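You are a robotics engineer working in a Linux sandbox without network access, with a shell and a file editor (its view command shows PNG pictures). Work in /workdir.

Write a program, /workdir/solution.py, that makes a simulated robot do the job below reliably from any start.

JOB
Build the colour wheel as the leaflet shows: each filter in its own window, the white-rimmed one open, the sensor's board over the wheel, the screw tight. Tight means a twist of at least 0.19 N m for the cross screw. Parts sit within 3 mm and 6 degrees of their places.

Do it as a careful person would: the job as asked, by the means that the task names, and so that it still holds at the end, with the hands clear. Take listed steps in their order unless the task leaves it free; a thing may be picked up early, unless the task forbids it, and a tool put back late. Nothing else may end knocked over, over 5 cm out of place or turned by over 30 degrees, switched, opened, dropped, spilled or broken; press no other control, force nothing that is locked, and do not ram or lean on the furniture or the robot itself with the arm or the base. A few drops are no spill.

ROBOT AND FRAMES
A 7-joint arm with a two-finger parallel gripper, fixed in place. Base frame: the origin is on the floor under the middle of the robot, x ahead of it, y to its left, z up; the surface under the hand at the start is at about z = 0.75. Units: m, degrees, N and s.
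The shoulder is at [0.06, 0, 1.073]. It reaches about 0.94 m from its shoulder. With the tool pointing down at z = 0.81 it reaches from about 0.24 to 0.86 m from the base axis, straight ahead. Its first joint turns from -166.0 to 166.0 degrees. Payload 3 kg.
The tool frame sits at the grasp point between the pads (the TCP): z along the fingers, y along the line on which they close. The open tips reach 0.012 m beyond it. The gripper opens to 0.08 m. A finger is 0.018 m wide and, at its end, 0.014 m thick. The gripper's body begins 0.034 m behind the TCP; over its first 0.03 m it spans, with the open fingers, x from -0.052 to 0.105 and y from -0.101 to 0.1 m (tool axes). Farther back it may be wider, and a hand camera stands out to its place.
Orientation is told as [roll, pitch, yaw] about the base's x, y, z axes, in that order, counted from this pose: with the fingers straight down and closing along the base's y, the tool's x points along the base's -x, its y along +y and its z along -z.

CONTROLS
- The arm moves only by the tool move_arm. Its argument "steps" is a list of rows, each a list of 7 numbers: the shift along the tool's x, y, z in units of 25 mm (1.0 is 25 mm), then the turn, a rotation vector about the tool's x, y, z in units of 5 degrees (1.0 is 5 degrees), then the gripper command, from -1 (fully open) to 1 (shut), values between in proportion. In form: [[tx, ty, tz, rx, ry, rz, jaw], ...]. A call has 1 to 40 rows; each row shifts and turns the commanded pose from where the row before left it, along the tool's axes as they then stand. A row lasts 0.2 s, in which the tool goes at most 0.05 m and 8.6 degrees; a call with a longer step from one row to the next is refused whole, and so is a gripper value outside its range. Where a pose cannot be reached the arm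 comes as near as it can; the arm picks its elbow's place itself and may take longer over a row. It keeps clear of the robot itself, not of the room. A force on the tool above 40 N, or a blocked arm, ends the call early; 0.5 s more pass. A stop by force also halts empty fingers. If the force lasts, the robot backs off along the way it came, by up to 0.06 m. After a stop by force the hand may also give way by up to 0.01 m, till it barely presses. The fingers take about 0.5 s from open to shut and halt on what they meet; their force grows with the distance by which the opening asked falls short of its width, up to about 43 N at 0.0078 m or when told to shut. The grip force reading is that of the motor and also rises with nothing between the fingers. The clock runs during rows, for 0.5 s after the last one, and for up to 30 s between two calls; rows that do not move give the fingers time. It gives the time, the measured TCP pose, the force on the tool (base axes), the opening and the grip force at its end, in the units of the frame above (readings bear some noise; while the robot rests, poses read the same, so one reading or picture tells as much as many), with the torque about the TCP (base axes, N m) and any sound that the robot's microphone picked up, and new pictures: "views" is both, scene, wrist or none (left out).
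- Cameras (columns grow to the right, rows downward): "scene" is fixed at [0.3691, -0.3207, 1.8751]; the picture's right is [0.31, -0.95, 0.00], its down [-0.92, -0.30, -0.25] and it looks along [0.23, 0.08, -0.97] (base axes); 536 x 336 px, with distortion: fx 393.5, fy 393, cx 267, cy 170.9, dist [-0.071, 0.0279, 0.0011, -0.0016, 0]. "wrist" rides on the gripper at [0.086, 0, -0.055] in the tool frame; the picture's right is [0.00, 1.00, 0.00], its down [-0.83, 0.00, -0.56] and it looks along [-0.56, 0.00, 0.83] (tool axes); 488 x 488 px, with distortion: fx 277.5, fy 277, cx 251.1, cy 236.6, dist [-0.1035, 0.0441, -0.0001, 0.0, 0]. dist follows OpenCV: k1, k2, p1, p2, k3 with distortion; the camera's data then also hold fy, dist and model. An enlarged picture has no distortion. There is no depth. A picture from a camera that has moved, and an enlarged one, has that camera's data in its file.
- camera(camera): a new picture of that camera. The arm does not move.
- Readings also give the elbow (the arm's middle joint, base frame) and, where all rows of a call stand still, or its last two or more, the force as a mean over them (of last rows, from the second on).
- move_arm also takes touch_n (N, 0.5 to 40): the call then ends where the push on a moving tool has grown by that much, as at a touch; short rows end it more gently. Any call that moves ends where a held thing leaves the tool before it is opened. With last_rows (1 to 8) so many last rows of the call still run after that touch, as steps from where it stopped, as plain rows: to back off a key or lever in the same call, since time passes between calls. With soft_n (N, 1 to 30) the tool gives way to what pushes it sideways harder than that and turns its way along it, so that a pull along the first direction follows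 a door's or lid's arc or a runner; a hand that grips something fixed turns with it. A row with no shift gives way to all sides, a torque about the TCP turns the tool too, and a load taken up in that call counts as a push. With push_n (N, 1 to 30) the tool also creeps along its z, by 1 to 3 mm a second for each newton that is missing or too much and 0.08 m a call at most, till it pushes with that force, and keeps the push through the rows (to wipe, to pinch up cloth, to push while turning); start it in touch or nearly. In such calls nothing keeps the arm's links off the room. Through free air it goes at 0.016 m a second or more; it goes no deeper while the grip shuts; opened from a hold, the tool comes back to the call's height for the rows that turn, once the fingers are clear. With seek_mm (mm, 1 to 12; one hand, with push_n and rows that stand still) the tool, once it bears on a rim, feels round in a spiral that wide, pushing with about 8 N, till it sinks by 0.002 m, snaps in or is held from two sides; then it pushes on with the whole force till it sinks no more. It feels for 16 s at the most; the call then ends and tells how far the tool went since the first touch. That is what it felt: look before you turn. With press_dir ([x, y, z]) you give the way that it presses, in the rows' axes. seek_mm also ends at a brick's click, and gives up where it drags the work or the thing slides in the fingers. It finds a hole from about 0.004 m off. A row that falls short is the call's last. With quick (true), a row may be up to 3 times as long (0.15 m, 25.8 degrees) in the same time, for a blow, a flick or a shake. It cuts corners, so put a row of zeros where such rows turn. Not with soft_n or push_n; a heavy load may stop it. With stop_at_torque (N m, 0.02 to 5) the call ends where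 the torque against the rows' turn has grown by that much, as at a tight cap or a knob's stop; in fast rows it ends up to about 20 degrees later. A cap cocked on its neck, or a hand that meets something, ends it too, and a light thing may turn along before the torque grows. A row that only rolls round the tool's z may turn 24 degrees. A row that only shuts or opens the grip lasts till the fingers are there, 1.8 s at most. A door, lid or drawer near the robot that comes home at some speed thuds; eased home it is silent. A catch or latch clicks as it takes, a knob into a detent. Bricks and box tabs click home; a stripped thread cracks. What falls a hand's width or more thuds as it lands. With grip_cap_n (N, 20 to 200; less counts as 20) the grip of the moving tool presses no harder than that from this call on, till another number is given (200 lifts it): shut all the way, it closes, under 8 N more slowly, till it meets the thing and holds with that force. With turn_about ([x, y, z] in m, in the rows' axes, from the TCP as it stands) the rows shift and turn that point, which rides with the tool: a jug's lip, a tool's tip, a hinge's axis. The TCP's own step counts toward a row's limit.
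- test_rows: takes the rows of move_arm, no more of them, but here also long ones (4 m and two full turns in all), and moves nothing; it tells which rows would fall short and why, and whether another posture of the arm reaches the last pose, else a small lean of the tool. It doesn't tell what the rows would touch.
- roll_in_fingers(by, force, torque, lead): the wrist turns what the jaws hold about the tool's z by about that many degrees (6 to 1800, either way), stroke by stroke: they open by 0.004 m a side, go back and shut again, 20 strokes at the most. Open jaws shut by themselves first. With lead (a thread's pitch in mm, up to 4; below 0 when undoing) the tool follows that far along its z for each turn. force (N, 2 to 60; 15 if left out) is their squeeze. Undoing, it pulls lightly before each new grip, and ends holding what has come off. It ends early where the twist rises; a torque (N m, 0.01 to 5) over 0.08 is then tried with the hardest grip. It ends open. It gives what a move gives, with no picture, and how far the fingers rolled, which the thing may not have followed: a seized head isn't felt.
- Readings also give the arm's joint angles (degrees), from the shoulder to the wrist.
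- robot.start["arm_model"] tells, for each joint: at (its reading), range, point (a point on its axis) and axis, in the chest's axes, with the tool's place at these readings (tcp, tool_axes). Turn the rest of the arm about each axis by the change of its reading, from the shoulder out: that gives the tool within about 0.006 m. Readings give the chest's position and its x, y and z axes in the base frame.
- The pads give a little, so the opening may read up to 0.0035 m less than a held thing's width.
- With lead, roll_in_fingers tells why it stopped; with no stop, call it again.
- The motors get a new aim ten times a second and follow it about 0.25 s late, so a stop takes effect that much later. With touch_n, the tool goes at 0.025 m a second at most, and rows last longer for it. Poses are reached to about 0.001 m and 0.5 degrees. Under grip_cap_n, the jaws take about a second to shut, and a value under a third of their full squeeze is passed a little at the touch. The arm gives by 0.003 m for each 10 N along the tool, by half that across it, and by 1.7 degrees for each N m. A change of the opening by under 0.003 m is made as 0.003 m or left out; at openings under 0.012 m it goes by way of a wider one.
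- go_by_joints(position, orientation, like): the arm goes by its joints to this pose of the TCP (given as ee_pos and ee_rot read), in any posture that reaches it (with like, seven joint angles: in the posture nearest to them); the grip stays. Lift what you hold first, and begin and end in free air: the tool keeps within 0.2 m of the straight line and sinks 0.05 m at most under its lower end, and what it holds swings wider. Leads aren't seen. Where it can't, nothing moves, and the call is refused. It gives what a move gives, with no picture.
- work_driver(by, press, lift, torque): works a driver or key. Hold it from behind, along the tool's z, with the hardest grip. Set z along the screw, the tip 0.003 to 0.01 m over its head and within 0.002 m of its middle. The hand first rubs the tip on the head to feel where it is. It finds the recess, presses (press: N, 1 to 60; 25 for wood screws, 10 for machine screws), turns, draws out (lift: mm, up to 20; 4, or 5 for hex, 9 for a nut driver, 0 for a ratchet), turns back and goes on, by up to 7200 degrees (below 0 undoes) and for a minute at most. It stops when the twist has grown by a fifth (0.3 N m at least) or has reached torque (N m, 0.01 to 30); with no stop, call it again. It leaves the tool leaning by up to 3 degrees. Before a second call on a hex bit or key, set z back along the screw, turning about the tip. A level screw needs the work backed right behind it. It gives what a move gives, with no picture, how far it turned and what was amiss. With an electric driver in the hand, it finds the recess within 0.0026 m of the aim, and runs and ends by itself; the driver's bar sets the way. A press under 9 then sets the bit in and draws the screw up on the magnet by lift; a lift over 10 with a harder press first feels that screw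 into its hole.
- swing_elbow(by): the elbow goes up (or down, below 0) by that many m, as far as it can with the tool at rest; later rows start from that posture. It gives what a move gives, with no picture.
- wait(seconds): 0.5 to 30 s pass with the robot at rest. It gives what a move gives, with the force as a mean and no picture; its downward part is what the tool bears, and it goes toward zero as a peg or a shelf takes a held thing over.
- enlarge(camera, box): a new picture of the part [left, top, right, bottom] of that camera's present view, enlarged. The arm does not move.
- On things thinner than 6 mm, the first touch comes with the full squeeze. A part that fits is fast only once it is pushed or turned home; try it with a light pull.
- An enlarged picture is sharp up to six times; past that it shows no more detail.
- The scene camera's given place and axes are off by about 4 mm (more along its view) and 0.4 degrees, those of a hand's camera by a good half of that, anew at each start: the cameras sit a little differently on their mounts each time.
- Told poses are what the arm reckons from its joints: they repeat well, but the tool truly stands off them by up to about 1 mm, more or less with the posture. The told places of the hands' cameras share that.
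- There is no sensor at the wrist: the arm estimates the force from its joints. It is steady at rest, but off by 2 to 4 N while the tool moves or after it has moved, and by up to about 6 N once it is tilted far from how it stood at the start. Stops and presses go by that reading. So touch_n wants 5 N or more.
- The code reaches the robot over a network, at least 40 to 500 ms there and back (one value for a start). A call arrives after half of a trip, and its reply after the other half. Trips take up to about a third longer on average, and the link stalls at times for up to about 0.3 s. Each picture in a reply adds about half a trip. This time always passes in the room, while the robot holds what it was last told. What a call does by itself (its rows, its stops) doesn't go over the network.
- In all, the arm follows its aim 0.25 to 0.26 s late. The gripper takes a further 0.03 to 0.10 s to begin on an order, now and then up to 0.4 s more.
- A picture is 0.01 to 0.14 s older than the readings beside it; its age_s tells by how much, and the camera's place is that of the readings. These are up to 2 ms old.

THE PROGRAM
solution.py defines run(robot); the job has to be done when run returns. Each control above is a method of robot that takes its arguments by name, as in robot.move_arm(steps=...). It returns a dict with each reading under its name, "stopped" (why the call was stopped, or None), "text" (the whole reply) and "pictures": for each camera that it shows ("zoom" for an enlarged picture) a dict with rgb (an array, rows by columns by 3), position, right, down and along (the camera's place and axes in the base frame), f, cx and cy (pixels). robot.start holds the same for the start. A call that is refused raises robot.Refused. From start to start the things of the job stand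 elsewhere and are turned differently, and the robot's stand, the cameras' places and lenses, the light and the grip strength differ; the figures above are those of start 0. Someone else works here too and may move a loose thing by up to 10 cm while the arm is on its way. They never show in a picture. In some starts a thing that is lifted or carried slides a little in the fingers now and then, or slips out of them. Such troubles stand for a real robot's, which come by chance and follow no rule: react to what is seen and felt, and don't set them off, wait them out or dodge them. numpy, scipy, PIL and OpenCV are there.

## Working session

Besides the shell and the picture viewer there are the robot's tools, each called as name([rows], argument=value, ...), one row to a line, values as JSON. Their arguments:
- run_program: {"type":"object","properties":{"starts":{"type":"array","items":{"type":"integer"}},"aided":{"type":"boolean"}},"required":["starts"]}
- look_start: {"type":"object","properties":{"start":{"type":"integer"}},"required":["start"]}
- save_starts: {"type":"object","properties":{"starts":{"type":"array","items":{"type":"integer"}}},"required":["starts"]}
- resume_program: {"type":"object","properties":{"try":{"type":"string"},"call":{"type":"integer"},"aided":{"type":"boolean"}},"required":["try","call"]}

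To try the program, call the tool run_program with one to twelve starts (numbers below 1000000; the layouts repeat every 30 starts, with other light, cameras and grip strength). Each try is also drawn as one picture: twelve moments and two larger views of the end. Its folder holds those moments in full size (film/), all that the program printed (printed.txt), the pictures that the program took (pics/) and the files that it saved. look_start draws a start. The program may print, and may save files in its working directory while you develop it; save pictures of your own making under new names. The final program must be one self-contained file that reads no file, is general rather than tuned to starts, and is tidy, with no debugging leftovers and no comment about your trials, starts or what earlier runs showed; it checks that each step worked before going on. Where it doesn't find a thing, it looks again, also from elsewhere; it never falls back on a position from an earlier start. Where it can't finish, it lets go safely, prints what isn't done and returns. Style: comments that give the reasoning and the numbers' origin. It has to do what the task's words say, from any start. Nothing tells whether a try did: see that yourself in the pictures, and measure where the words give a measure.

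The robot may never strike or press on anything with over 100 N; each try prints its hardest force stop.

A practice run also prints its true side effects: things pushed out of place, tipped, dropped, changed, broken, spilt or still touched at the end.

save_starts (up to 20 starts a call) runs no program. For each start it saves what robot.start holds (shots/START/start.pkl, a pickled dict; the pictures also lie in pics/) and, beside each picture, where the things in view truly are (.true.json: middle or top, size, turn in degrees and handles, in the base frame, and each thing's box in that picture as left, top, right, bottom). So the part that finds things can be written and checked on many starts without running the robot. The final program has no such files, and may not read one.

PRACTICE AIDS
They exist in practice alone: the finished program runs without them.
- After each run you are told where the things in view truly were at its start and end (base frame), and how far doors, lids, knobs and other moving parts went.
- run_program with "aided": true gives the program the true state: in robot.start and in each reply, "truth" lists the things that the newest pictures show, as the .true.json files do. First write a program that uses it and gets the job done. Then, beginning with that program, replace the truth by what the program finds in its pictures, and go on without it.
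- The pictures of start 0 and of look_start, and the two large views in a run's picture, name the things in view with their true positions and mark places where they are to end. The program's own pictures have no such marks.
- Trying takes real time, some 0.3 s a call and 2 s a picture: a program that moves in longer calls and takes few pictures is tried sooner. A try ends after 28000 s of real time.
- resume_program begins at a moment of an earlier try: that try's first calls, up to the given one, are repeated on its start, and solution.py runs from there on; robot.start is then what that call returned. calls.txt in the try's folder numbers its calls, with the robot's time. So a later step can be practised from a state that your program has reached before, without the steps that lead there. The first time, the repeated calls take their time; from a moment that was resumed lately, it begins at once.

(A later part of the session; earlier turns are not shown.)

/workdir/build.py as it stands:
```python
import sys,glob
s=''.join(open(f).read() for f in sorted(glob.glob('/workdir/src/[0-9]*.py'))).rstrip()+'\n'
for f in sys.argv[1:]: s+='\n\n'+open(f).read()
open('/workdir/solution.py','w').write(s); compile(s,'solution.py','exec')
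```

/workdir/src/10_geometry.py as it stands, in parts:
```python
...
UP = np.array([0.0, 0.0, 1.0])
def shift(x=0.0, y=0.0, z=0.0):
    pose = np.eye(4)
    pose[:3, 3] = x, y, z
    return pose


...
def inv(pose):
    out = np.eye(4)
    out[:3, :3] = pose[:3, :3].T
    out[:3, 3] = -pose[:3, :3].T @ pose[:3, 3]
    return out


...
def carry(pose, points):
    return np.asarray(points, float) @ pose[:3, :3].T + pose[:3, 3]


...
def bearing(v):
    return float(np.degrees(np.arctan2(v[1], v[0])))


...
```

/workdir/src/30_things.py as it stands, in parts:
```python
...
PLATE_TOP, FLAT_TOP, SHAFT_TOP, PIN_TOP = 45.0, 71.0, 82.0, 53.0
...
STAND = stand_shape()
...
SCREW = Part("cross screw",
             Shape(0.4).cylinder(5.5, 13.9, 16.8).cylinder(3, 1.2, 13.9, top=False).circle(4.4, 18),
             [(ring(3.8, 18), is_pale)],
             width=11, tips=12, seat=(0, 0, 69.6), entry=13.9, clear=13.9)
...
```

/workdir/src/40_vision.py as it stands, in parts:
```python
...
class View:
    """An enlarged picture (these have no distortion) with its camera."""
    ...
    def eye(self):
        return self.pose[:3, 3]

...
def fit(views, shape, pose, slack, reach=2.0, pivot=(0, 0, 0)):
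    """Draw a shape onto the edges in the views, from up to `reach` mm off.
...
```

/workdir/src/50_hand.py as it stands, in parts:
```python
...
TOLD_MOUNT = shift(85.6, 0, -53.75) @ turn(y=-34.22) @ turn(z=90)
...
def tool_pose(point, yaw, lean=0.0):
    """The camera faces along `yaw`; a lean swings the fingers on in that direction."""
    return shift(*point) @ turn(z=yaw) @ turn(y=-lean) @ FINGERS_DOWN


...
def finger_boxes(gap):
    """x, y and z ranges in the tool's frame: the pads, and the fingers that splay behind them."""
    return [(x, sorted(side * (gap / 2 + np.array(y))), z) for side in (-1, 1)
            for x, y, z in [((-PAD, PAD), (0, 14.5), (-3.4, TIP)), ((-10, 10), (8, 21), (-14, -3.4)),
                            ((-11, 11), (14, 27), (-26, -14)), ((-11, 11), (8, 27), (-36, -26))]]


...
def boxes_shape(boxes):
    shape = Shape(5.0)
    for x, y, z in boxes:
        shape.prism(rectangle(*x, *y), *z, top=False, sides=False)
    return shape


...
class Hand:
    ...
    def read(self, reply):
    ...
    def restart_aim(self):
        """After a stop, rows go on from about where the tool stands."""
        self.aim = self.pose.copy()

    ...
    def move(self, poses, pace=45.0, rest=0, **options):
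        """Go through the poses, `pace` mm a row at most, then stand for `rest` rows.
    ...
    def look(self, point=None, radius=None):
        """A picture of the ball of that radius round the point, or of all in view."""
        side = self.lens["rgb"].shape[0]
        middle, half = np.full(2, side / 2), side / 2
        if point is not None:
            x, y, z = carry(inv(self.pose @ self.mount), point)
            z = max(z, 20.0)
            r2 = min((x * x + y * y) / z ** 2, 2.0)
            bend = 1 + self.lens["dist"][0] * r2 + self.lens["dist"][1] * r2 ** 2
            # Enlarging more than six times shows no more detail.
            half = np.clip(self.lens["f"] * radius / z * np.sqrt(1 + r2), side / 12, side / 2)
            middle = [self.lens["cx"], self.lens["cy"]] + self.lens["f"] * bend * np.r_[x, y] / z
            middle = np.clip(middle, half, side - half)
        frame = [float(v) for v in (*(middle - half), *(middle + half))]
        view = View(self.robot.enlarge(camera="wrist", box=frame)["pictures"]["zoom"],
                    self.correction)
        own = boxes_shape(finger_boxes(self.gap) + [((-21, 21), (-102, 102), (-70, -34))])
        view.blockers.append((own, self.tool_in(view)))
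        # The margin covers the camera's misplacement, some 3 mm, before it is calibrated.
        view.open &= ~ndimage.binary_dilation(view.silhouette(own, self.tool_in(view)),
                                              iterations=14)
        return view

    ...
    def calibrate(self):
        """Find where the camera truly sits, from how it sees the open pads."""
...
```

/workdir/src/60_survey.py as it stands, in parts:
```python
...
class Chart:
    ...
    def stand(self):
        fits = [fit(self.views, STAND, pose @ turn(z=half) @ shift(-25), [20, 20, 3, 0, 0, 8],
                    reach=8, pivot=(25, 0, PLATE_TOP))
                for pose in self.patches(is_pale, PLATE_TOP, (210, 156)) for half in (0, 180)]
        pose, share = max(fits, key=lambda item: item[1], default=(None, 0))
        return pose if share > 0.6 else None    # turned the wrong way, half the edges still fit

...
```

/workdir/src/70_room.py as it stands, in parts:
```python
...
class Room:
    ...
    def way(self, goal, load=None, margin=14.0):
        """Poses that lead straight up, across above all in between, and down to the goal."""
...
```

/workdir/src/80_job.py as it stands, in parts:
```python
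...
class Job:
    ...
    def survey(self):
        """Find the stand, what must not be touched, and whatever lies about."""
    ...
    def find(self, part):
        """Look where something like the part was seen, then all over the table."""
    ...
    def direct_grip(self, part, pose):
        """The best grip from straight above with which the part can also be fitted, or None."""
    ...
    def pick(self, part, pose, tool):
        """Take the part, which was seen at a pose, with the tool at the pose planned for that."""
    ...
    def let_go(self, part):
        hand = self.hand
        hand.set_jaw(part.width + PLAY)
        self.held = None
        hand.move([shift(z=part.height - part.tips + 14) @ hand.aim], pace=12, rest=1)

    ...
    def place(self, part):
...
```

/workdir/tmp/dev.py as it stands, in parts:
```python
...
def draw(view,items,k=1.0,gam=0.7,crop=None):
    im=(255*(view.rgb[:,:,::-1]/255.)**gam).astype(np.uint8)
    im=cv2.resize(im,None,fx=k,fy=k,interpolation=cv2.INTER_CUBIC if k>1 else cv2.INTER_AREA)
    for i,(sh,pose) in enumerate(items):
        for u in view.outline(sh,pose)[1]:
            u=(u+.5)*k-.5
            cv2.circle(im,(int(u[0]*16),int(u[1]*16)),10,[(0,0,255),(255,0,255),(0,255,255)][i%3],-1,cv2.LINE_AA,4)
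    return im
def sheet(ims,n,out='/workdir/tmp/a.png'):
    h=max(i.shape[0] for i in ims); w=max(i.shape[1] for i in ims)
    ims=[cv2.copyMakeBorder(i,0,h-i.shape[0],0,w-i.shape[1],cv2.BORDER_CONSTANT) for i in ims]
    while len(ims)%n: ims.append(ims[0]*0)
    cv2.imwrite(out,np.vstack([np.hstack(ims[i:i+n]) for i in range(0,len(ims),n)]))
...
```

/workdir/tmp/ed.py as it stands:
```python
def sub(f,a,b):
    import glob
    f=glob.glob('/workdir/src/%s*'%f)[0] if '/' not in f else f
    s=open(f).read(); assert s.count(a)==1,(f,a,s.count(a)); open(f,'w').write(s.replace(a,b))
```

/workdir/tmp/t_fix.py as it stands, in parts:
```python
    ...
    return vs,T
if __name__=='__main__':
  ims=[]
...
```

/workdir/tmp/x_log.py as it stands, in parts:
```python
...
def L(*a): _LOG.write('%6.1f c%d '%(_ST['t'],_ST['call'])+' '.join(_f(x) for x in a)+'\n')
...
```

```bash
cd /workdir && ls runs/010_start1 runs/010_start1/film && head -c 9000 runs/010_start1/log.txt | cut -c1-190 | tail -n +10
```

```text
runs/010_start1:
calls.txt
film
film.png
fits.pkl
log.txt
pics
printed.txt
solution.py

runs/010_start1/film:
00_0s.png
01_26s.png
02_59s.png
03_84s.png
04_112s.png
05_148s.png
06_178s.png
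07_231s.png
08_296s.png
09_377s.png
10_445s.png
11_534s.png
  22.7 c16     move 10  (548.0 -521.5 1075.1) (0.0 15.1 -47.0) F (-0.4 1.8 0.3) gap 80.1 
  25.8 c18     move 10  (729.3 -248.4 1075.0) (0.1 14.8 -20.6) F (-0.5 0.2 -0.7) gap 80.1 
  28.7 c20     move 10  (770.0 77.0 1075.4) (-0.1 14.7 6.3) F (-0.9 0.0 -0.3) gap 80.1 
  28.7 c21   fit#1 stand STAND 0.49 [333.35 -548.39 748.68 0.00 0.00 44.51]
  28.7 c21   fit#2 stand STAND 0.79 [369.01 -513.32 748.65 -0.00 -0.00 -135.50]
  28.7 c21   fit#3 stand STAND 0.02 [469.02 196.74 749.80 0.00 0.00 102.94]
  28.7 c21   fit#4 stand STAND 0.04 [454.88 243.47 750.27 0.00 0.00 -75.53]
  28.7 c21   fit#5 stand STAND 0.06 [-365.42 -998.01 749.19 0.00 0.00 42.12]
  28.7 c21   fit#6 stand STAND 0.09 [-327.83 -961.73 750.35 -0.00 -0.00 -130.53]
  28.7 c21   fit#7 leaflet LEAFLET 1.00 [506.96 -689.73 752.63 29.05 -69.38 -118.88]
  28.7 c21   fit#8 leaflet LEAFLET 0.47 [651.12 -537.53 747.41 28.76 -69.93 -119.19]
  28.7 c21   fit#9 leaflet LEAFLET 0.38 [353.82 -839.95 751.75 29.52 -68.57 -118.85]
  28.7 c21 survey -> None [369.01 -513.32 748.65 -0.00 -0.00 -135.50] [506.96 -689.73 752.63 29.05 -69.38 -118.88] [179.72 -795.98 750.00 0.00 0.00 39.79] [293.22 -1084.48 750.00 0.00 0.00 4
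  42.6 c22     move 19  (559.8 -139.7 1075.4) (0.1 15.3 -15.6) F (-0.2 0.0 0.2) gap 80.1 
  42.6 c24   fit#10 recognise SPACER.shape 0.65 [522.88 -129.85 749.46 0.00 0.00 -0.00]
  42.6 c24 recognise shaft spacer blob(523 -130 d25) -> [522.88 -129.85 749.46 0.00 0.00 -0.00]
  42.6 c24 find shaft spacer -> [522.88 -129.85 749.46 0.00 0.00 -0.00]
  42.6 c24 direct_grip shaft spacer [522.88 -129.85 749.46 0.00 0.00 -0.00] -> [522.88 -129.85 763.46 0.00 180.00 0.00]
  48.2 c25     move 19  (522.0 -128.3 781.2) (0.1 -0.1 0.2) F (-0.3 -0.2 0.0) gap 33.8 
  48.2 c26   fit#11 pick SPACER.shape 0.91 [523.22 -128.34 748.12 0.00 0.00 -0.00]
  50.2 c27     move 6 {'touch_n': 10} (521.8 -126.2 762.0) (0.1 0.0 0.2) F (-1.0 -0.2 0.3) gap 33.8 
  51.4 c28     move 2  (521.8 -126.2 762.0) (0.1 0.0 0.2) F (-1.3 -0.2 0.3) gap 23.0 
  52.4 c29     move 2  (522.0 -126.8 775.1) (0.1 -0.1 0.2) F (-0.5 -0.3 -0.5) gap 23.0 
  52.4 c30   fit#12 measure_held SPACER.shape 0.97 [523.39 -127.69 761.55 -2.97 -0.58 0.00]
  52.4 c30 measure_held shaft spacer -> None [0.92 -0.03 -13.21 -3.15 -0.43 -0.21] gap 23.00
  59.0 c31     move 27  (369.1 -511.0 855.5) (3.2 0.4 -145.0) F (-0.3 0.5 0.8) gap 23.0 
  59.0 c32   fit#13 measure_held SPACER.shape 0.92 [369.00 -513.45 842.03 0.10 -0.15 -145.16]
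  59.0 c32 measure_held shaft spacer -> None [0.99 -0.04 -13.31 -3.06 -0.44 -0.21] gap 23.00
  59.0 c33   fit#14 measure_base STAND 0.87 [371.30 -512.77 747.27 0.04 0.64 -135.56]
  60.5 c34     move 2  (371.7 -511.0 848.8) (2.7 0.6 -145.0) F (-0.7 0.5 0.0) gap 23.0 
  62.3 c35     move 6 {'touch_n': 10} (371.6 -510.7 834.2) (2.7 0.6 -145.0) F (-0.9 0.4 0.8) gap 23.0 
  63.5 c36     move 3 {'touch_n': 10} (371.7 -511.5 834.4) (2.7 0.6 -145.0) F (-0.8 0.9 0.3) gap 23.0 
  64.6 c37     move 3 {'touch_n': 10} (371.7 -510.5 834.6) (2.7 0.6 -145.0) F (-0.4 0.5 -0.1) gap 23.0 
  65.8 c38     move 3 {'touch_n': 10} (371.9 -511.7 834.3) (2.7 0.6 -145.0) F (-0.2 0.8 0.2) gap 23.0 
  65.8 c38 steer [371.90 -512.43 834.07 169.64 52.91 2.03] -> None miss [-0.23 0.53 0.09 -0.12 0.05 -0.34]
  69.8 c39     move 17 {'touch_n': 8} (371.8 -511.2 808.1) (2.6 0.6 -145.0) F (-1.1 1.4 6.0) gap 23.0 
  69.8 c39 place shaft spacer -> 2.23
  71.2 c40     move 2  (371.8 -511.1 808.5) (2.7 0.6 -145.0) F (0.3 0.0 2.2) gap 33.8 
  72.4 c41     move 3  (371.3 -510.5 828.8) (2.7 0.6 -145.0) F (-0.5 0.0 -1.1) gap 33.8 
  72.4 c42   fit#15 inspect SPACER.shape 0.73 [371.62 -513.25 792.13 0.36 0.47 -145.23]
  72.4 c42 inspect shaft spacer [371.53 -513.45 794.49 0.03 0.65 -145.21] -> [371.62 -513.25 792.13 0.36 0.47 -145.23] off [-0.07 0.21 -0.13 0.24 0.21 -9.67]
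  77.0 c43     move 19  (464.3 -344.2 1075.9) (0.2 15.0 -40.4) F (-1.4 0.7 1.1) gap 33.8 
  77.0 c45   fit#16 recognise WHEEL.shape 0.86 [437.83 -322.07 746.82 -0.00 -0.00 -134.96]
  77.0 c45 recognise wheel disc blob(434 -319 d132) -> [437.83 -322.07 746.82 -0.00 -0.00 -134.96]
  77.0 c45 find wheel disc -> [437.83 -322.07 746.82 -0.00 -0.00 -134.96]
  77.0 c45 direct_grip wheel disc [437.83 -322.07 746.82 -0.00 -0.00 -134.96] -> [437.83 -322.07 764.32 7.91 -179.83 -0.00]
  83.6 c46     move 19  (436.4 -320.1 782.1) (0.3 0.0 5.1) F (-0.7 0.8 0.2) gap 37.9 
  83.6 c47   fit#17 pick WHEEL.shape 0.84 [439.51 -321.22 747.19 -0.00 -0.00 -135.04]
  85.9 c48     move 6 {'touch_n': 10} (438.5 -319.4 765.7) (0.3 0.0 5.1) F (-0.4 1.1 1.0) gap 37.9 
  87.1 c49     move 2  (438.4 -319.4 765.9) (0.3 0.0 5.0) F (0.0 -0.3 0.5) gap 27.2 
  88.1 c50     move 2  (438.7 -319.0 777.3) (0.3 0.0 5.0) F (-0.8 0.6 -1.6) gap 27.2 
  88.1 c51   fit#18 measure_held WHEEL.shape 0.89 [439.33 -319.79 758.88 -0.14 -0.26 -134.96]
  88.1 c51 measure_held wheel disc -> None [0.42 0.04 -18.60 -0.49 -0.61 -140.04] gap 27.20
  92.9 c52     move 18  (370.3 -511.7 860.8) (0.9 0.1 4.5) F (-0.6 0.5 -0.9) gap 27.2 
  92.9 c53   fit#19 measure_held WHEEL.shape 0.87 [371.20 -512.47 842.08 -0.09 0.61 -135.44]
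  92.9 c53 measure_held wheel disc -> None [0.51 0.07 -18.64 -0.47 -0.58 -140.00] gap 27.20
  92.9 c54   fit#20 measure_base STAND 0.91 [371.10 -513.11 748.28 0.11 0.36 -135.67]
  94.7 c55     move 1  (370.3 -511.8 855.1) (1.0 -0.4 4.5) F (-0.1 0.0 0.3) gap 27.2 
  96.5 c56     move 6 {'touch_n': 10} (369.6 -512.0 841.3) (1.0 -0.3 4.5) F (-0.7 -0.3 -0.3) gap 27.2 
  97.7 c57     move 3 {'touch_n': 10} (370.8 -511.7 840.6) (1.0 -0.3 4.5) F (-0.5 0.0 -0.2) gap 27.2 
  98.9 c58     move 3 {'touch_n': 10} (370.7 -512.7 840.8) (1.0 -0.3 4.5) F (-0.5 0.1 -1.0) gap 27.2 
 100.0 c59     move 3 {'touch_n': 10} (370.7 -512.7 840.8) (1.0 -0.3 4.5) F (-0.5 0.2 -1.0) gap 27.2 
 100.0 c59 steer [370.58 -513.87 840.42 -6.79 179.72 1.32] -> None miss [-0.21 -0.15 -0.08 -0.17 -0.11 -0.18]
 102.8 c60     move 11 {'touch_n': 8} (370.0 -512.5 824.6) (1.0 -0.3 4.5) F (-0.2 -0.4 -0.5) gap 27.2 
 102.8 c60 place wheel disc -> 0.38
 104.0 c61     move 2  (370.0 -512.5 824.7) (1.0 -0.3 4.5) F (-0.2 -0.5 0.6) gap 38.2 
 105.2 c62     move 3  (370.0 -512.3 847.3) (1.0 -0.3 4.5) F (-0.7 -0.8 -1.2) gap 38.2 
 105.2 c63   fit#21 inspect WHEEL.shape 0.83 [371.17 -513.08 804.12 -0.03 -0.34 -134.72]
 105.2 c63 inspect wheel disc [370.68 -513.36 805.67 0.32 0.51 -135.49] -> [371.17 -513.08 804.12 -0.03 -0.34 -134.72] off [-0.26 -0.20 -1.17 0.46 -0.31 0.95]
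 111.8 c64     move 27  (-0.1 -710.9 1075.3) (-0.1 15.1 -94.5) F (-0.9 0.9 -0.2) gap 38.2 
 111.8 c66   fit#22 recognise FILTER_SHAPE 0.92 [-2.05 -735.88 747.46 0.00 0.00 -0.00]
 111.8 c66 recognise green filter blob(-2 -736 d31) -> [-2.05 -735.88 747.46 0.00 0.00 -0.00]
 111.8 c66 find green filter -> [-2.05 -735.88 747.46 0.00 0.00 -0.00]
 111.8 c66 direct_grip green filter [-2.05 -735.88 747.46 0.00 0.00 -0.00] -> [-2.05 -735.88 766.46 0.00 180.00 0.00]
 117.3 c67     move 19  (-2.3 -734.4 783.4) (0.2 -0.1 0.3) F (-0.8 -0.5 0.4) gap 38.2 
 117.3 c68   fit#23 pick FILTER_SHAPE 0.83 [-0.03 -736.81 747.39 0.00 0.00 -0.00]
 119.5 c69     move 6 {'touch_n': 10} (0.3 -735.6 767.5) (0.2 -0.1 0.3) F (-0.3 0.0 1.2) gap 38.2 
 120.7 c70     move 2  (0.4 -735.5 767.5) (0.2 -0.1 0.3) F (-0.2 0.0 1.1) gap 27.2 
 121.6 c71     move 2  (0.8 -735.5 778.6) (0.2 -0.1 0.3) F (0.2 0.6 -1.6) gap 27.2 
 121.6 c72   fit#24 measure_held FILTER_SHAPE 0.76 [1.54 -735.64 757.77 3.65 0.83 0.03]
 121.6 c72 measure_held green filter -> None [0.48 0.92 -20.71 3.38 1.03 -0.31] gap 27.20
 128.2 c73     move 27  (393.1 -555.4 85
```

View /workdir/runs/010_start1/film.png

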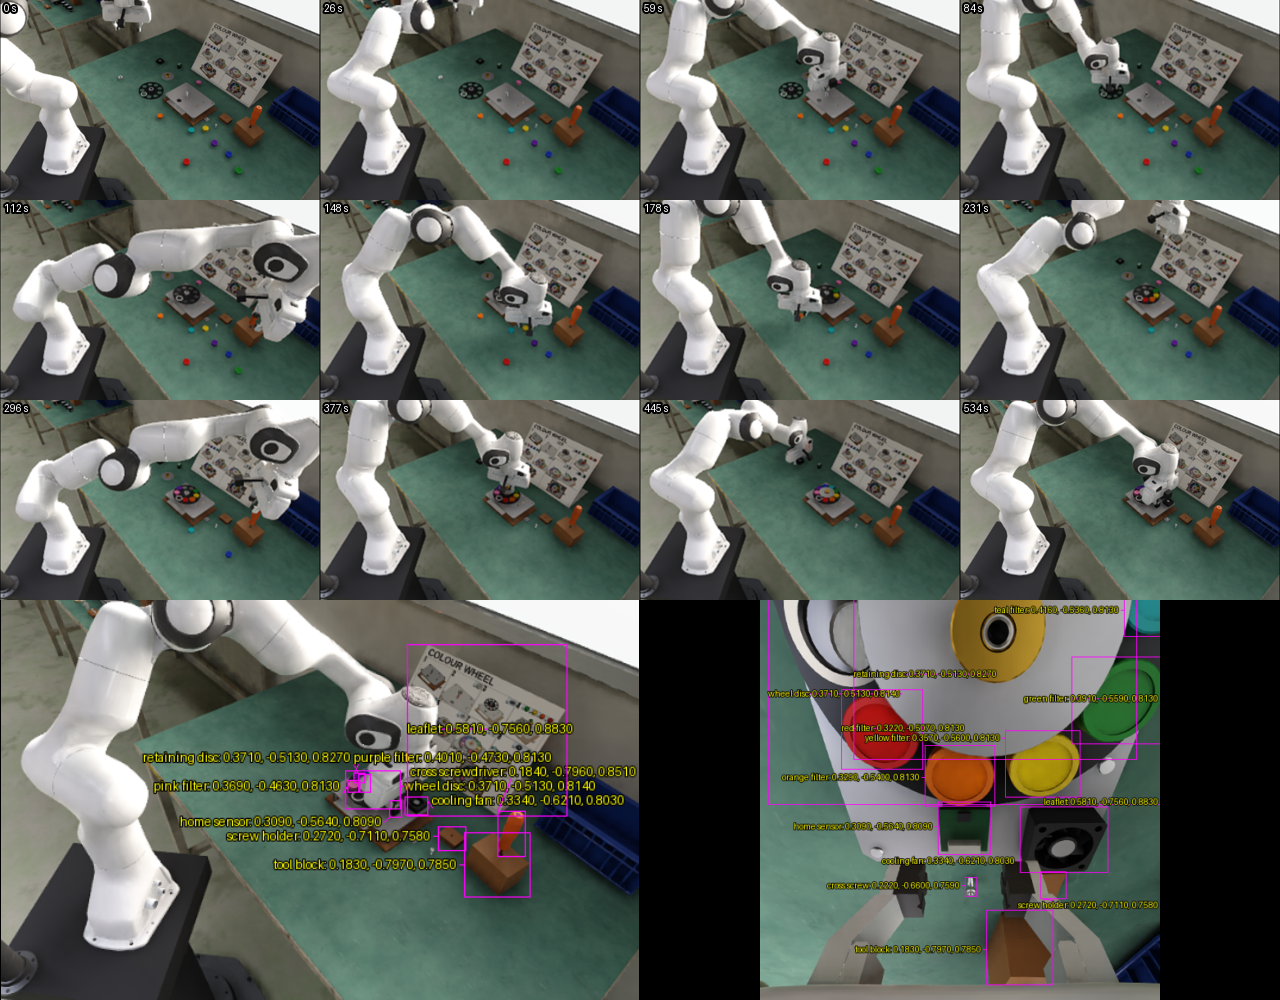

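```bash
cd /workdir/tmp && cat > fv.py <<'E'
from dev import *
def load(run):
    run=run if '/' in run else glob.glob('/workdir/runs/'+run.replace('_','_start'))[0]
    return pickle.load(open(run+'/fits.pkl','rb'))
def getfit(F,i):
    p,vp,name,pose,share,who,bl,st=F[i]
    p=dict(p); p['rgb']=cv2.imdecode(p['rgb'],1); v=View(p,np.eye(4)); v.pose=vp
    v.tool=v.told@inv(TOLD_MOUNT)
    if who!='calibrate': v.blockers=[(boxes_shape(finger_boxes(st.get('gap',80))+[((-21,21),(-102,102),(-70,-34))]),v.tool)]+[(eval(n),q) for n,q in bl]
    return v,eval(name),pose,share,who
if __name__=='__main__':
    ims=[];k=float(os.environ.get('K',0.8))
    for a in sys.argv[1:]:
        if '_' in a: F=load(a); continue
        raw=a.endswith('r'); a=a.rstrip('r')
        v,sh,pose,share,who=getfit(F,int(a)); im=draw(v,[] if raw else [(sh,pose)],k,.8)
        cv2.putText(im,f'{a} {who} {share:.2f}',(3,14),0,.5,(255,255,0),1); ims.append(im)
    sheet(ims,min(len(ims),int(os.environ.get('N',4))))
E
grep -h -E "measure_held [a-z]+ |place |off \[|PRINT|END" ../runs/010_start1/log.txt | grep -v fit# | sed -E 's/inspect (\w+).*off/\1 off/' | cut -c8-110; grep -E "sensor|SENSOR|screw|SCREW" ../runs/010_start7/log.txt | cut -c1-140; python3 fv.py 010_1 12 24 14 20
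```

```text
c30 measure_held shaft spacer -> None [0.92 -0.03 -13.21 -3.15 -0.43 -0.21] gap 23.00
c32 measure_held shaft spacer -> None [0.99 -0.04 -13.31 -3.06 -0.44 -0.21] gap 23.00
c39 place shaft spacer -> 2.23
c42 shaft off [-0.07 0.21 -0.13 0.24 0.21 -9.67]
c51 measure_held wheel disc -> None [0.42 0.04 -18.60 -0.49 -0.61 -140.04] gap 27.20
c53 measure_held wheel disc -> None [0.51 0.07 -18.64 -0.47 -0.58 -140.00] gap 27.20
c60 place wheel disc -> 0.38
c63 wheel off [-0.26 -0.20 -1.17 0.46 -0.31 0.95]
c72 measure_held green filter -> None [0.48 0.92 -20.71 3.38 1.03 -0.31] gap 27.20
c74 measure_held green filter -> None [-0.80 0.89 -19.02 3.25 -0.61 -0.35] gap 27.20
c79 place green filter -> 0.35
c82 green off [-0.38 -0.21 0.39 0.03 0.30 10.10]
c91 measure_held yellow filter -> None [0.23 0.23 -19.19 -0.26 -0.07 0.00] gap 27.00
c93 measure_held yellow filter -> None [0.03 0.25 -19.10 -0.23 0.11 -0.00] gap 27.00
c100 place yellow filter -> 0.70
c103 yellow off [0.45 -0.89 0.61 -0.03 -0.13 120.35]
c112 measure_held orange filter -> None [0.51 0.19 -19.48 -0.37 -0.19 -0.00] gap 27.00
c114 measure_held orange filter -> None [0.26 0.19 -19.41 -0.36 0.11 -0.00] gap 27.00
c119 place orange filter -> 0.73
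c122 orange off [-0.04 -0.14 0.71 -0.10 0.07 120.47]
c131 measure_held red filter -> None [0.21 0.25 -20.32 -0.21 -0.21 -0.10] gap 27.00
c133 measure_held red filter -> None [-0.05 0.25 -20.24 -0.19 0.12 -0.10] gap 27.00
c140 place red filter -> 1.45
c143 red off [-0.41 0.15 0.11 0.24 -0.47 100.16]
c152 measure_held pink filter -> None [1.71 0.19 -19.57 -0.25 0.15 79.80] gap 27.00
c154 measure_held pink filter -> None [1.90 0.23 -19.69 -0.22 0.06 79.80] gap 27.00
c161 place pink filter -> 1.19
c164 pink off [-0.29 -0.54 0.41 0.20 -0.20 -159.91]
c173 measure_held purple filter -> None [-0.68 0.23 -19.55 -0.26 -0.39 -0.10] gap 27.00
c175 measure_held purple filter -> None [-0.71 0.20 -19.55 -0.33 -0.31 -0.10] gap 27.00
c182 place purple filter -> 0.73
c185 purple off [-0.16 1.08 -0.10 -0.26 0.07 130.32]
c194 measure_held blue filter -> None [-1.15 0.25 -19.72 -0.12 -0.33 -0.20] gap 27.00
c196 measure_held blue filter -> None [-1.09 0.23 -19.76 -0.19 -0.36 -0.20] gap 27.00
c203 place blue filter -> 0.65
c206 blue off [-0.81 0.23 0.17 0.25 0.10 120.58]
c215 measure_held teal filter -> None [1.05 0.07 -20.33 -0.85 -0.20 -0.10] gap 27.00
c217 measure_held teal filter -> None [0.67 0.05 -20.10 -0.94 -0.02 -0.10] gap 27.00
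c224 place teal filter -> 0.83
c227 teal off [-0.45 -0.02 0.56 0.80 0.18 -159.69]
c236 measure_held retaining disc -> None [0.44 0.20 -16.21 -0.32 1.80 -10.30] gap 23.30
c238 measure_held retaining disc -> None [1.40 0.13 -16.45 -0.40 0.10 -10.29] gap 23.30
c245 place retaining disc -> 0.56
c248 retaining off [-0.29 -0.15 -0.38 0.26 -0.28 110.17]
c255 PRINT cross screw: no grip
c268 PRINT cross screw: no grip
c281 measure_held cooling fan -> None [-2.85 0.21 -15.22 -0.37 -0.05 -0.60] gap 41.00
c283 measure_held cooling fan -> None [-2.61 0.23 -15.37 -0.26 -0.17 -0.53] gap 41.00
c290 place cooling fan -> 0.39
c293 cooling off [-0.50 0.20 -0.51 0.02 -0.11 90.02]
c316 measure_held home sensor -> None [-4.54 0.16 -18.89 -0.63 -1.38 -0.40] gap 23.80
c319 measure_held home sensor -> None [-4.30 0.16 -19.03 -0.60 -1.48 -0.45] gap 23.80
c324 place home sensor -> 1.98
c327 home off [0.04 -0.15 -1.08 -0.26 2.84 -0.09]
c327 END cpu 56.45
 404.4 c242   fit#72 recognise SCREW.shape 0.89 [468.55 -379.55 748.39 0.00 0.00 -0.00]
 404.4 c242 recognise cross screw blob(468 -380 d10) -> [468.55 -379.55 748.39 0.00 0.00 -0.00]
 404.4 c242 find cross screw -> [468.55 -379.55 748.39 0.00 0.00 -0.00]
 404.4 c242 direct_grip cross screw [468.55 -379.55 748.39 0.00 0.00 -0.00] -> None
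 404.4 c242 PRINT cross screw: no grip
 432.6 c255   fit#73 recognise SCREW.shape 0.88 [468.21 -380.07 747.88 0.00 0.00 0.00]
 432.6 c255 recognise cross screw blob(468 -381 d9) -> [468.21 -380.07 747.88 0.00 0.00 0.00]
 432.6 c255 find cross screw -> [468.21 -380.07 747.88 0.00 0.00 0.00]
 432.6 c255 direct_grip cross screw [468.21 -380.07 747.88 0.00 0.00 0.00] -> None
 432.6 c255 PRINT cross screw: no grip
 476.4 c279   fit#80 recognise SENSOR.shape 0.46 [895.34 -534.65 750.12 0.00 0.00 -24.87]
 476.4 c279 recognise home sensor blob(886 -546 d29) -> None
 480.8 c282   fit#81 recognise SENSOR.shape 0.45 [897.98 -535.93 749.94 0.00 0.00 -24.95]
 480.8 c282 recognise home sensor blob(886 -547 d29) -> None
 494.7 c287   fit#82 recognise SENSOR.shape 0.23 [1030.37 66.12 749.90 -0.00 -0.00 -91.90]
 494.7 c287 recognise home sensor blob(1014 72 d41) -> None
 501.7 c290   fit#83 recognise SENSOR.shape 0.95 [627.88 243.78 747.12 -0.00 -0.00 -129.96]
 501.7 c290 recognise home sensor blob(630 248 d34) -> [627.88 243.78 747.12 -0.00 -0.00 -129.96]
 501.7 c290 find home sensor -> [627.88 243.78 747.12 -0.00 -0.00 -129.96]
 501.7 c290 direct_grip home sensor [627.88 243.78 747.12 -0.00 -0.00 -129.96] -> [627.88 243.78 766.62 76.13 -163.11 -0.00]
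 510.4 c292   fit#84 pick SENSOR.shape 0.81 [628.58 244.70 747.34 -0.00 -0.00 -129.95]
 510.4 c292 PRINT home sensor: it is no longer where it was
 530.5 c301   fit#85 recognise SENSOR.shape 0.40 [882.20 -633.70 749.90 0.00 0.00 161.26]
 530.5 c301 recognise home sensor blob(865 -622 d28) -> None
 537.6 c304   fit#86 recognise SENSOR.shape 0.52 [889.77 -587.89 750.32 -0.00 -0.00 -131.62]
 537.6 c304 recognise home sensor blob(872 -581 d32) -> None
 544.7 c307   fit#87 recognise SENSOR.shape 0.94 [628.03 243.98 747.31 -0.00 -0.00 -129.98]
 544.7 c307 recognise home sensor blob(630 248 d34) -> [628.03 243.98 747.31 -0.00 -0.00 -129.98]
 544.7 c307 find home sensor -> [628.03 243.98 747.31 -0.00 -0.00 -129.98]
 544.7 c307 direct_grip home sensor [628.03 243.98 747.31 -0.00 -0.00 -129.98] -> [628.03 243.98 766.81 76.10 -163.12 -0.00]
 553.3 c309   fit#88 pick SENSOR.shape 0.86 [628.68 244.97 747.38 -0.00 -0.00 -129.98]
 553.3 c309 PRINT home sensor: it is no longer where it was
```

View /workdir/tmp/a.png

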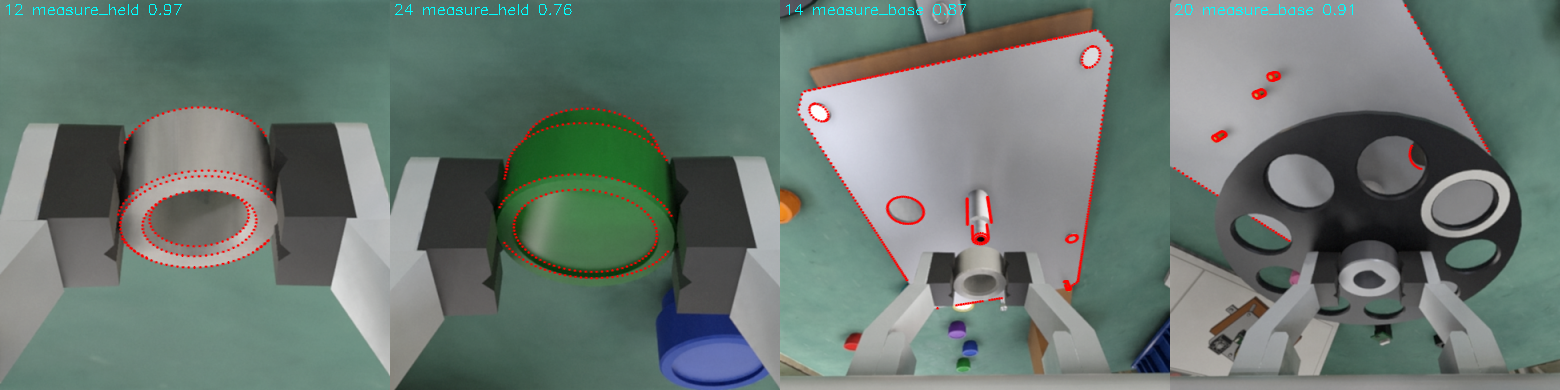

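```bash
cd /workdir/tmp && python3 - <<'E'
from ed import sub
sub('30','seat=(0, 0, 69.6), entry=13.9, clear=13.9','seat=(0, 0, SHAFT_TOP - 1), entry=1, clear=4')
E
cat > x_exp.py <<'E'
def run(robot):
    job=Job(robot); h=job.hand; h.calibrate(); job.survey(); room=job.room
    b=bearing(room.stand[:3,3]-h.shoulder)
    def standfit():
        v=h.look(); pose,share=fit([v],STAND,room.stand,[3,3,3,2,2,2],3,(0,0,45)); 
        L('STAND z',carry(pose,[0,0,45]),'tilt in tool',np.degrees(np.cross(UP,pose[:3,2]))@h.pose[:3,:3]*10); return pose
    for yaw in (0,90,170):
        g=tool_pose(carry(room.stand,[45,-30,120]),b+yaw); h.opening=20
        h.move(room.way(g),rest=3); standfit()
        g=shift(z=-58)@g
        h.move([g],pace=8,rest=2); S=standfit()
        h.move([shift(z=-12)@g],pace=0.5,touch_n=5); h.read(robot.wait(seconds=1))
        L('TOUCH',(inv(S)@h.pose)[2,3]-45,h.pose[2,3],h.force)
        h.move([shift(z=15)@g],pace=8,rest=2); h.read(robot.wait(seconds=1)); L('FREE',h.force)
        aim=g
        for i in range(4):
            h.move([shift(z=12)@aim,aim],pace=4,rest=2); m=(g-h.pose)[:3,3]; L('REDO',m*10); aim=shift(*m)@aim
        for i in range(3):
            h.move([],rest=3); m=(g-h.pose)[:3,3]; L('STILL',m*10)
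        g=shift(1,1,0)@g; aim=shift(1,1,0)@aim
        for i in range(4):
            h.move([aim],pace=4,rest=2); m=(g-h.pose)[:3,3]; L('DIRECT',m*10); aim=shift(*.5*m)@aim
    pose=job.find(SCREW); tool=job.direct_grip(SCREW,pose); job.pick(SCREW,pose,tool); job.place(SCREW)
    job.look(h.pose[:3,3]-10*UP,20)
    for i in range(5):
        o=h.read(robot.roll_in_fingers(by=1800,torque=0.25,lead=1.0)); job.look(h.pose[:3,3]-10*UP,20)
        if i==0: L(str([k for k in o]))
        if 'N m' in o['text'].split('chest axes')[-1]: break
    h.restart_aim(); job.let_go(SCREW); job.look(carry(room.stand,[0,0,85]),20)
E
cd .. && python3 build.py tmp/x_exp.py tmp/x_log.py; cd tmp;  python3 fv.py 010_7 84r 83r 80r 010_1 84 85 86 87 88; grep -A12 "direct_grip home" ../runs/010_start1/log.txt | cut -c1-170
```

```text
 499.1 c310 direct_grip home sensor [664.21 -469.72 748.12 0.00 0.00 45.10] -> [664.21 -469.72 767.62 69.03 -166.24 -0.00]
 509.3 c311     move 24  (664.3 -463.9 796.0) (0.3 0.1 45.3) F (-0.5 -0.4 -0.1) gap 33.8 
 509.3 c312   fit#93 pick SENSOR.shape 0.76 [667.60 -466.81 746.90 0.00 0.00 45.25]
 511.9 c313     move 8 {'touch_n': 10} (668.1 -460.4 767.3) (0.3 0.1 45.3) F (0.0 -0.8 0.3) gap 33.8 
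 513.5 c314     move 2  (668.1 -460.4 767.2) (0.3 0.1 45.8) F (-0.1 -0.8 0.5) gap 23.8 
 514.5 c315     move 2  (667.9 -460.2 778.7) (0.3 0.1 45.8) F (-0.4 0.4 -1.0) gap 23.8 
 514.5 c316   fit#94 measure_held SENSOR.shape 0.72 [664.72 -464.34 759.94 0.19 -1.44 45.43]
 514.5 c316 measure_held home sensor -> None [-4.54 0.16 -18.89 -0.63 -1.38 -0.40] gap 23.80
 523.7 c317     move 40  (330.3 -558.6 859.8) (0.6 0.9 -120.9) F (0.0 0.7 -0.3) gap 23.8 
 525.5 c318     move 6  (302.5 -566.2 833.1) (0.4 1.1 -134.6) F (-1.2 0.0 -0.6) gap 23.8 
 525.5 c319   fit#95 measure_held SENSOR.shape 0.73 [306.26 -564.16 813.65 -0.43 0.06 -134.98]
 525.5 c319 measure_held home sensor -> None [-4.30 0.16 -19.03 -0.60 -1.48 -0.45] gap 23.80
 525.5 c320   fit#96 measure_base STAND 0.84 [371.67 -513.40 747.10 -0.23 0.25 -135.57]
```

run_program(starts=[1,0])

```text
start 1: the program ran to its end; ended at 220 s after 117 calls; force stops 0; side effects: none; picture: runs/011_start1/film.png
truly, at the start (base frame, m): shaft spacer middle [0.524, -0.128, 0.756], turned 48.0 degrees; wheel disc middle [0.44, -0.321, 0.757], turned -135.0 degrees; red filter middle [0.017, -0.526, 0.758], turned -106.0 degrees; orange filter middle [0.253, -0.391, 0.758], turned 154.0 degrees; yellow filter middle [0.2, -0.61, 0.758], turned -49.0 degrees; green filter middle [0.0, -0.737, 0.758], turned 172.0 degrees; teal filter middle [0.182, -0.544, 0.758], turned -72.0 degrees; blue filter middle [0.072, -0.705, 0.758], turned 102.0 degrees; purple filter middle [0.123, -0.647, 0.758], turned 154.0 degrees; pink filter middle [0.527, -0.582, 0.758], turned 161.0 degrees; retaining disc middle [0.576, -0.401, 0.756], turned -165.0 degrees; home sensor middle [0.664, -0.47, 0.764], turned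 46.0 degrees; cooling fan middle [0.711, -0.341, 0.757], turned -39.0 degrees
truly, at the end (base frame, m): shaft spacer middle [0.524, -0.128, 0.756], turned 48.0 degrees; wheel disc middle [0.44, -0.321, 0.757], turned -135.0 degrees; red filter middle [0.017, -0.526, 0.758], turned -106.0 degrees; orange filter middle [0.253, -0.391, 0.758], turned 154.0 degrees; yellow filter middle [0.2, -0.61, 0.758], turned -49.0 degrees; green filter middle [0.0, -0.737, 0.758], turned 172.0 degrees; teal filter middle [0.182, -0.544, 0.758], turned -72.0 degrees; blue filter middle [0.072, -0.705, 0.758], turned 102.0 degrees; purple filter middle [0.123, -0.647, 0.758], turned 154.0 degrees; pink filter middle [0.527, -0.582, 0.758], turned 161.0 degrees; retaining disc middle [0.576, -0.401, 0.756], turned -165.0 degrees; cooling fan middle [0.711, -0.341, 0.757], turned -39.0 degrees; cross screw middle [0.366, -0.524, 0.799], turned -12.0 degrees; screw holder middle [0.272, -0.711, 0.758], turned -135.0 degrees; leaflet middle [0.581, -0.756, 0.883], turned -134.0 degrees; cross screwdriver middle [0.184, -0.796, 0.851], turned -142.0 degrees

start 0: the program ran to its end; ended at 335 s after 108 calls; force stops 0; side effects: none; picture: runs/011_start0/film.png
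truly, at the start (base frame, m): shaft spacer middle [0.739, -0.058, 0.756], turned -115.0 degrees; wheel disc middle [0.522, 0.006, 0.757], turned -112.0 degrees; red filter middle [0.382, -0.499, 0.758], turned 90.0 degrees; orange filter middle [0.507, -0.37, 0.758], turned 102.0 degrees; yellow filter middle [0.489, -0.427, 0.758], turned 168.0 degrees; green filter middle [0.61, -0.618, 0.758], turned 48.0 degrees; teal filter middle [0.41, -0.389, 0.758], turned 165.0 degrees; blue filter middle [0.768, -0.432, 0.758], turned -92.0 degrees; purple filter middle [0.774, -0.164, 0.758], turned 78.0 degrees; pink filter middle [0.718, -0.536, 0.758], turned 72.0 degrees; retaining disc middle [0.682, 0.2, 0.756], turned 83.0 degrees; home sensor middle [0.819, -0.027, 0.764], turned -92.0 degrees; cooling fan middle [0.778, 0.093, 0.757], turned 92.0 degrees; cross screw middle [0.478, -0.207, 0.759], turned 81.0 degrees
truly, at the end (base frame, m): shaft spacer middle [0.739, -0.058, 0.756], turned -115.0 degrees; wheel disc middle [0.522, 0.006, 0.757], turned -112.0 degrees; red filter middle [0.382, -0.499, 0.758], turned 90.0 degrees; orange filter middle [0.507, -0.37, 0.758], turned 102.0 degrees; yellow filter middle [0.489, -0.427, 0.758], turned 168.0 degrees; green filter middle [0.61, -0.618, 0.758], turned 48.0 degrees; teal filter middle [0.41, -0.389, 0.758], turned 165.0 degrees; blue filter middle [0.768, -0.432, 0.758], turned -92.0 degrees; pink filter middle [0.718, -0.536, 0.758], turned 72.0 degrees; retaining disc middle [0.682, 0.2, 0.756], turned 83.0 degrees; home sensor middle [0.819, -0.027, 0.764], turned -92.0 degrees; cooling fan middle [0.778, 0.093, 0.757], turned 92.0 degrees; cross screw middle [0.625, -0.2, 0.829], turned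 -69.0 degrees; screw holder middle [0.695, -0.41, 0.758], turned -90.0 degrees; leaflet middle [0.952, -0.159, 0.883], turned -91.0 degrees; cross screwdriver middle [0.809, -0.54, 0.851], turned -114.0 degrees
```

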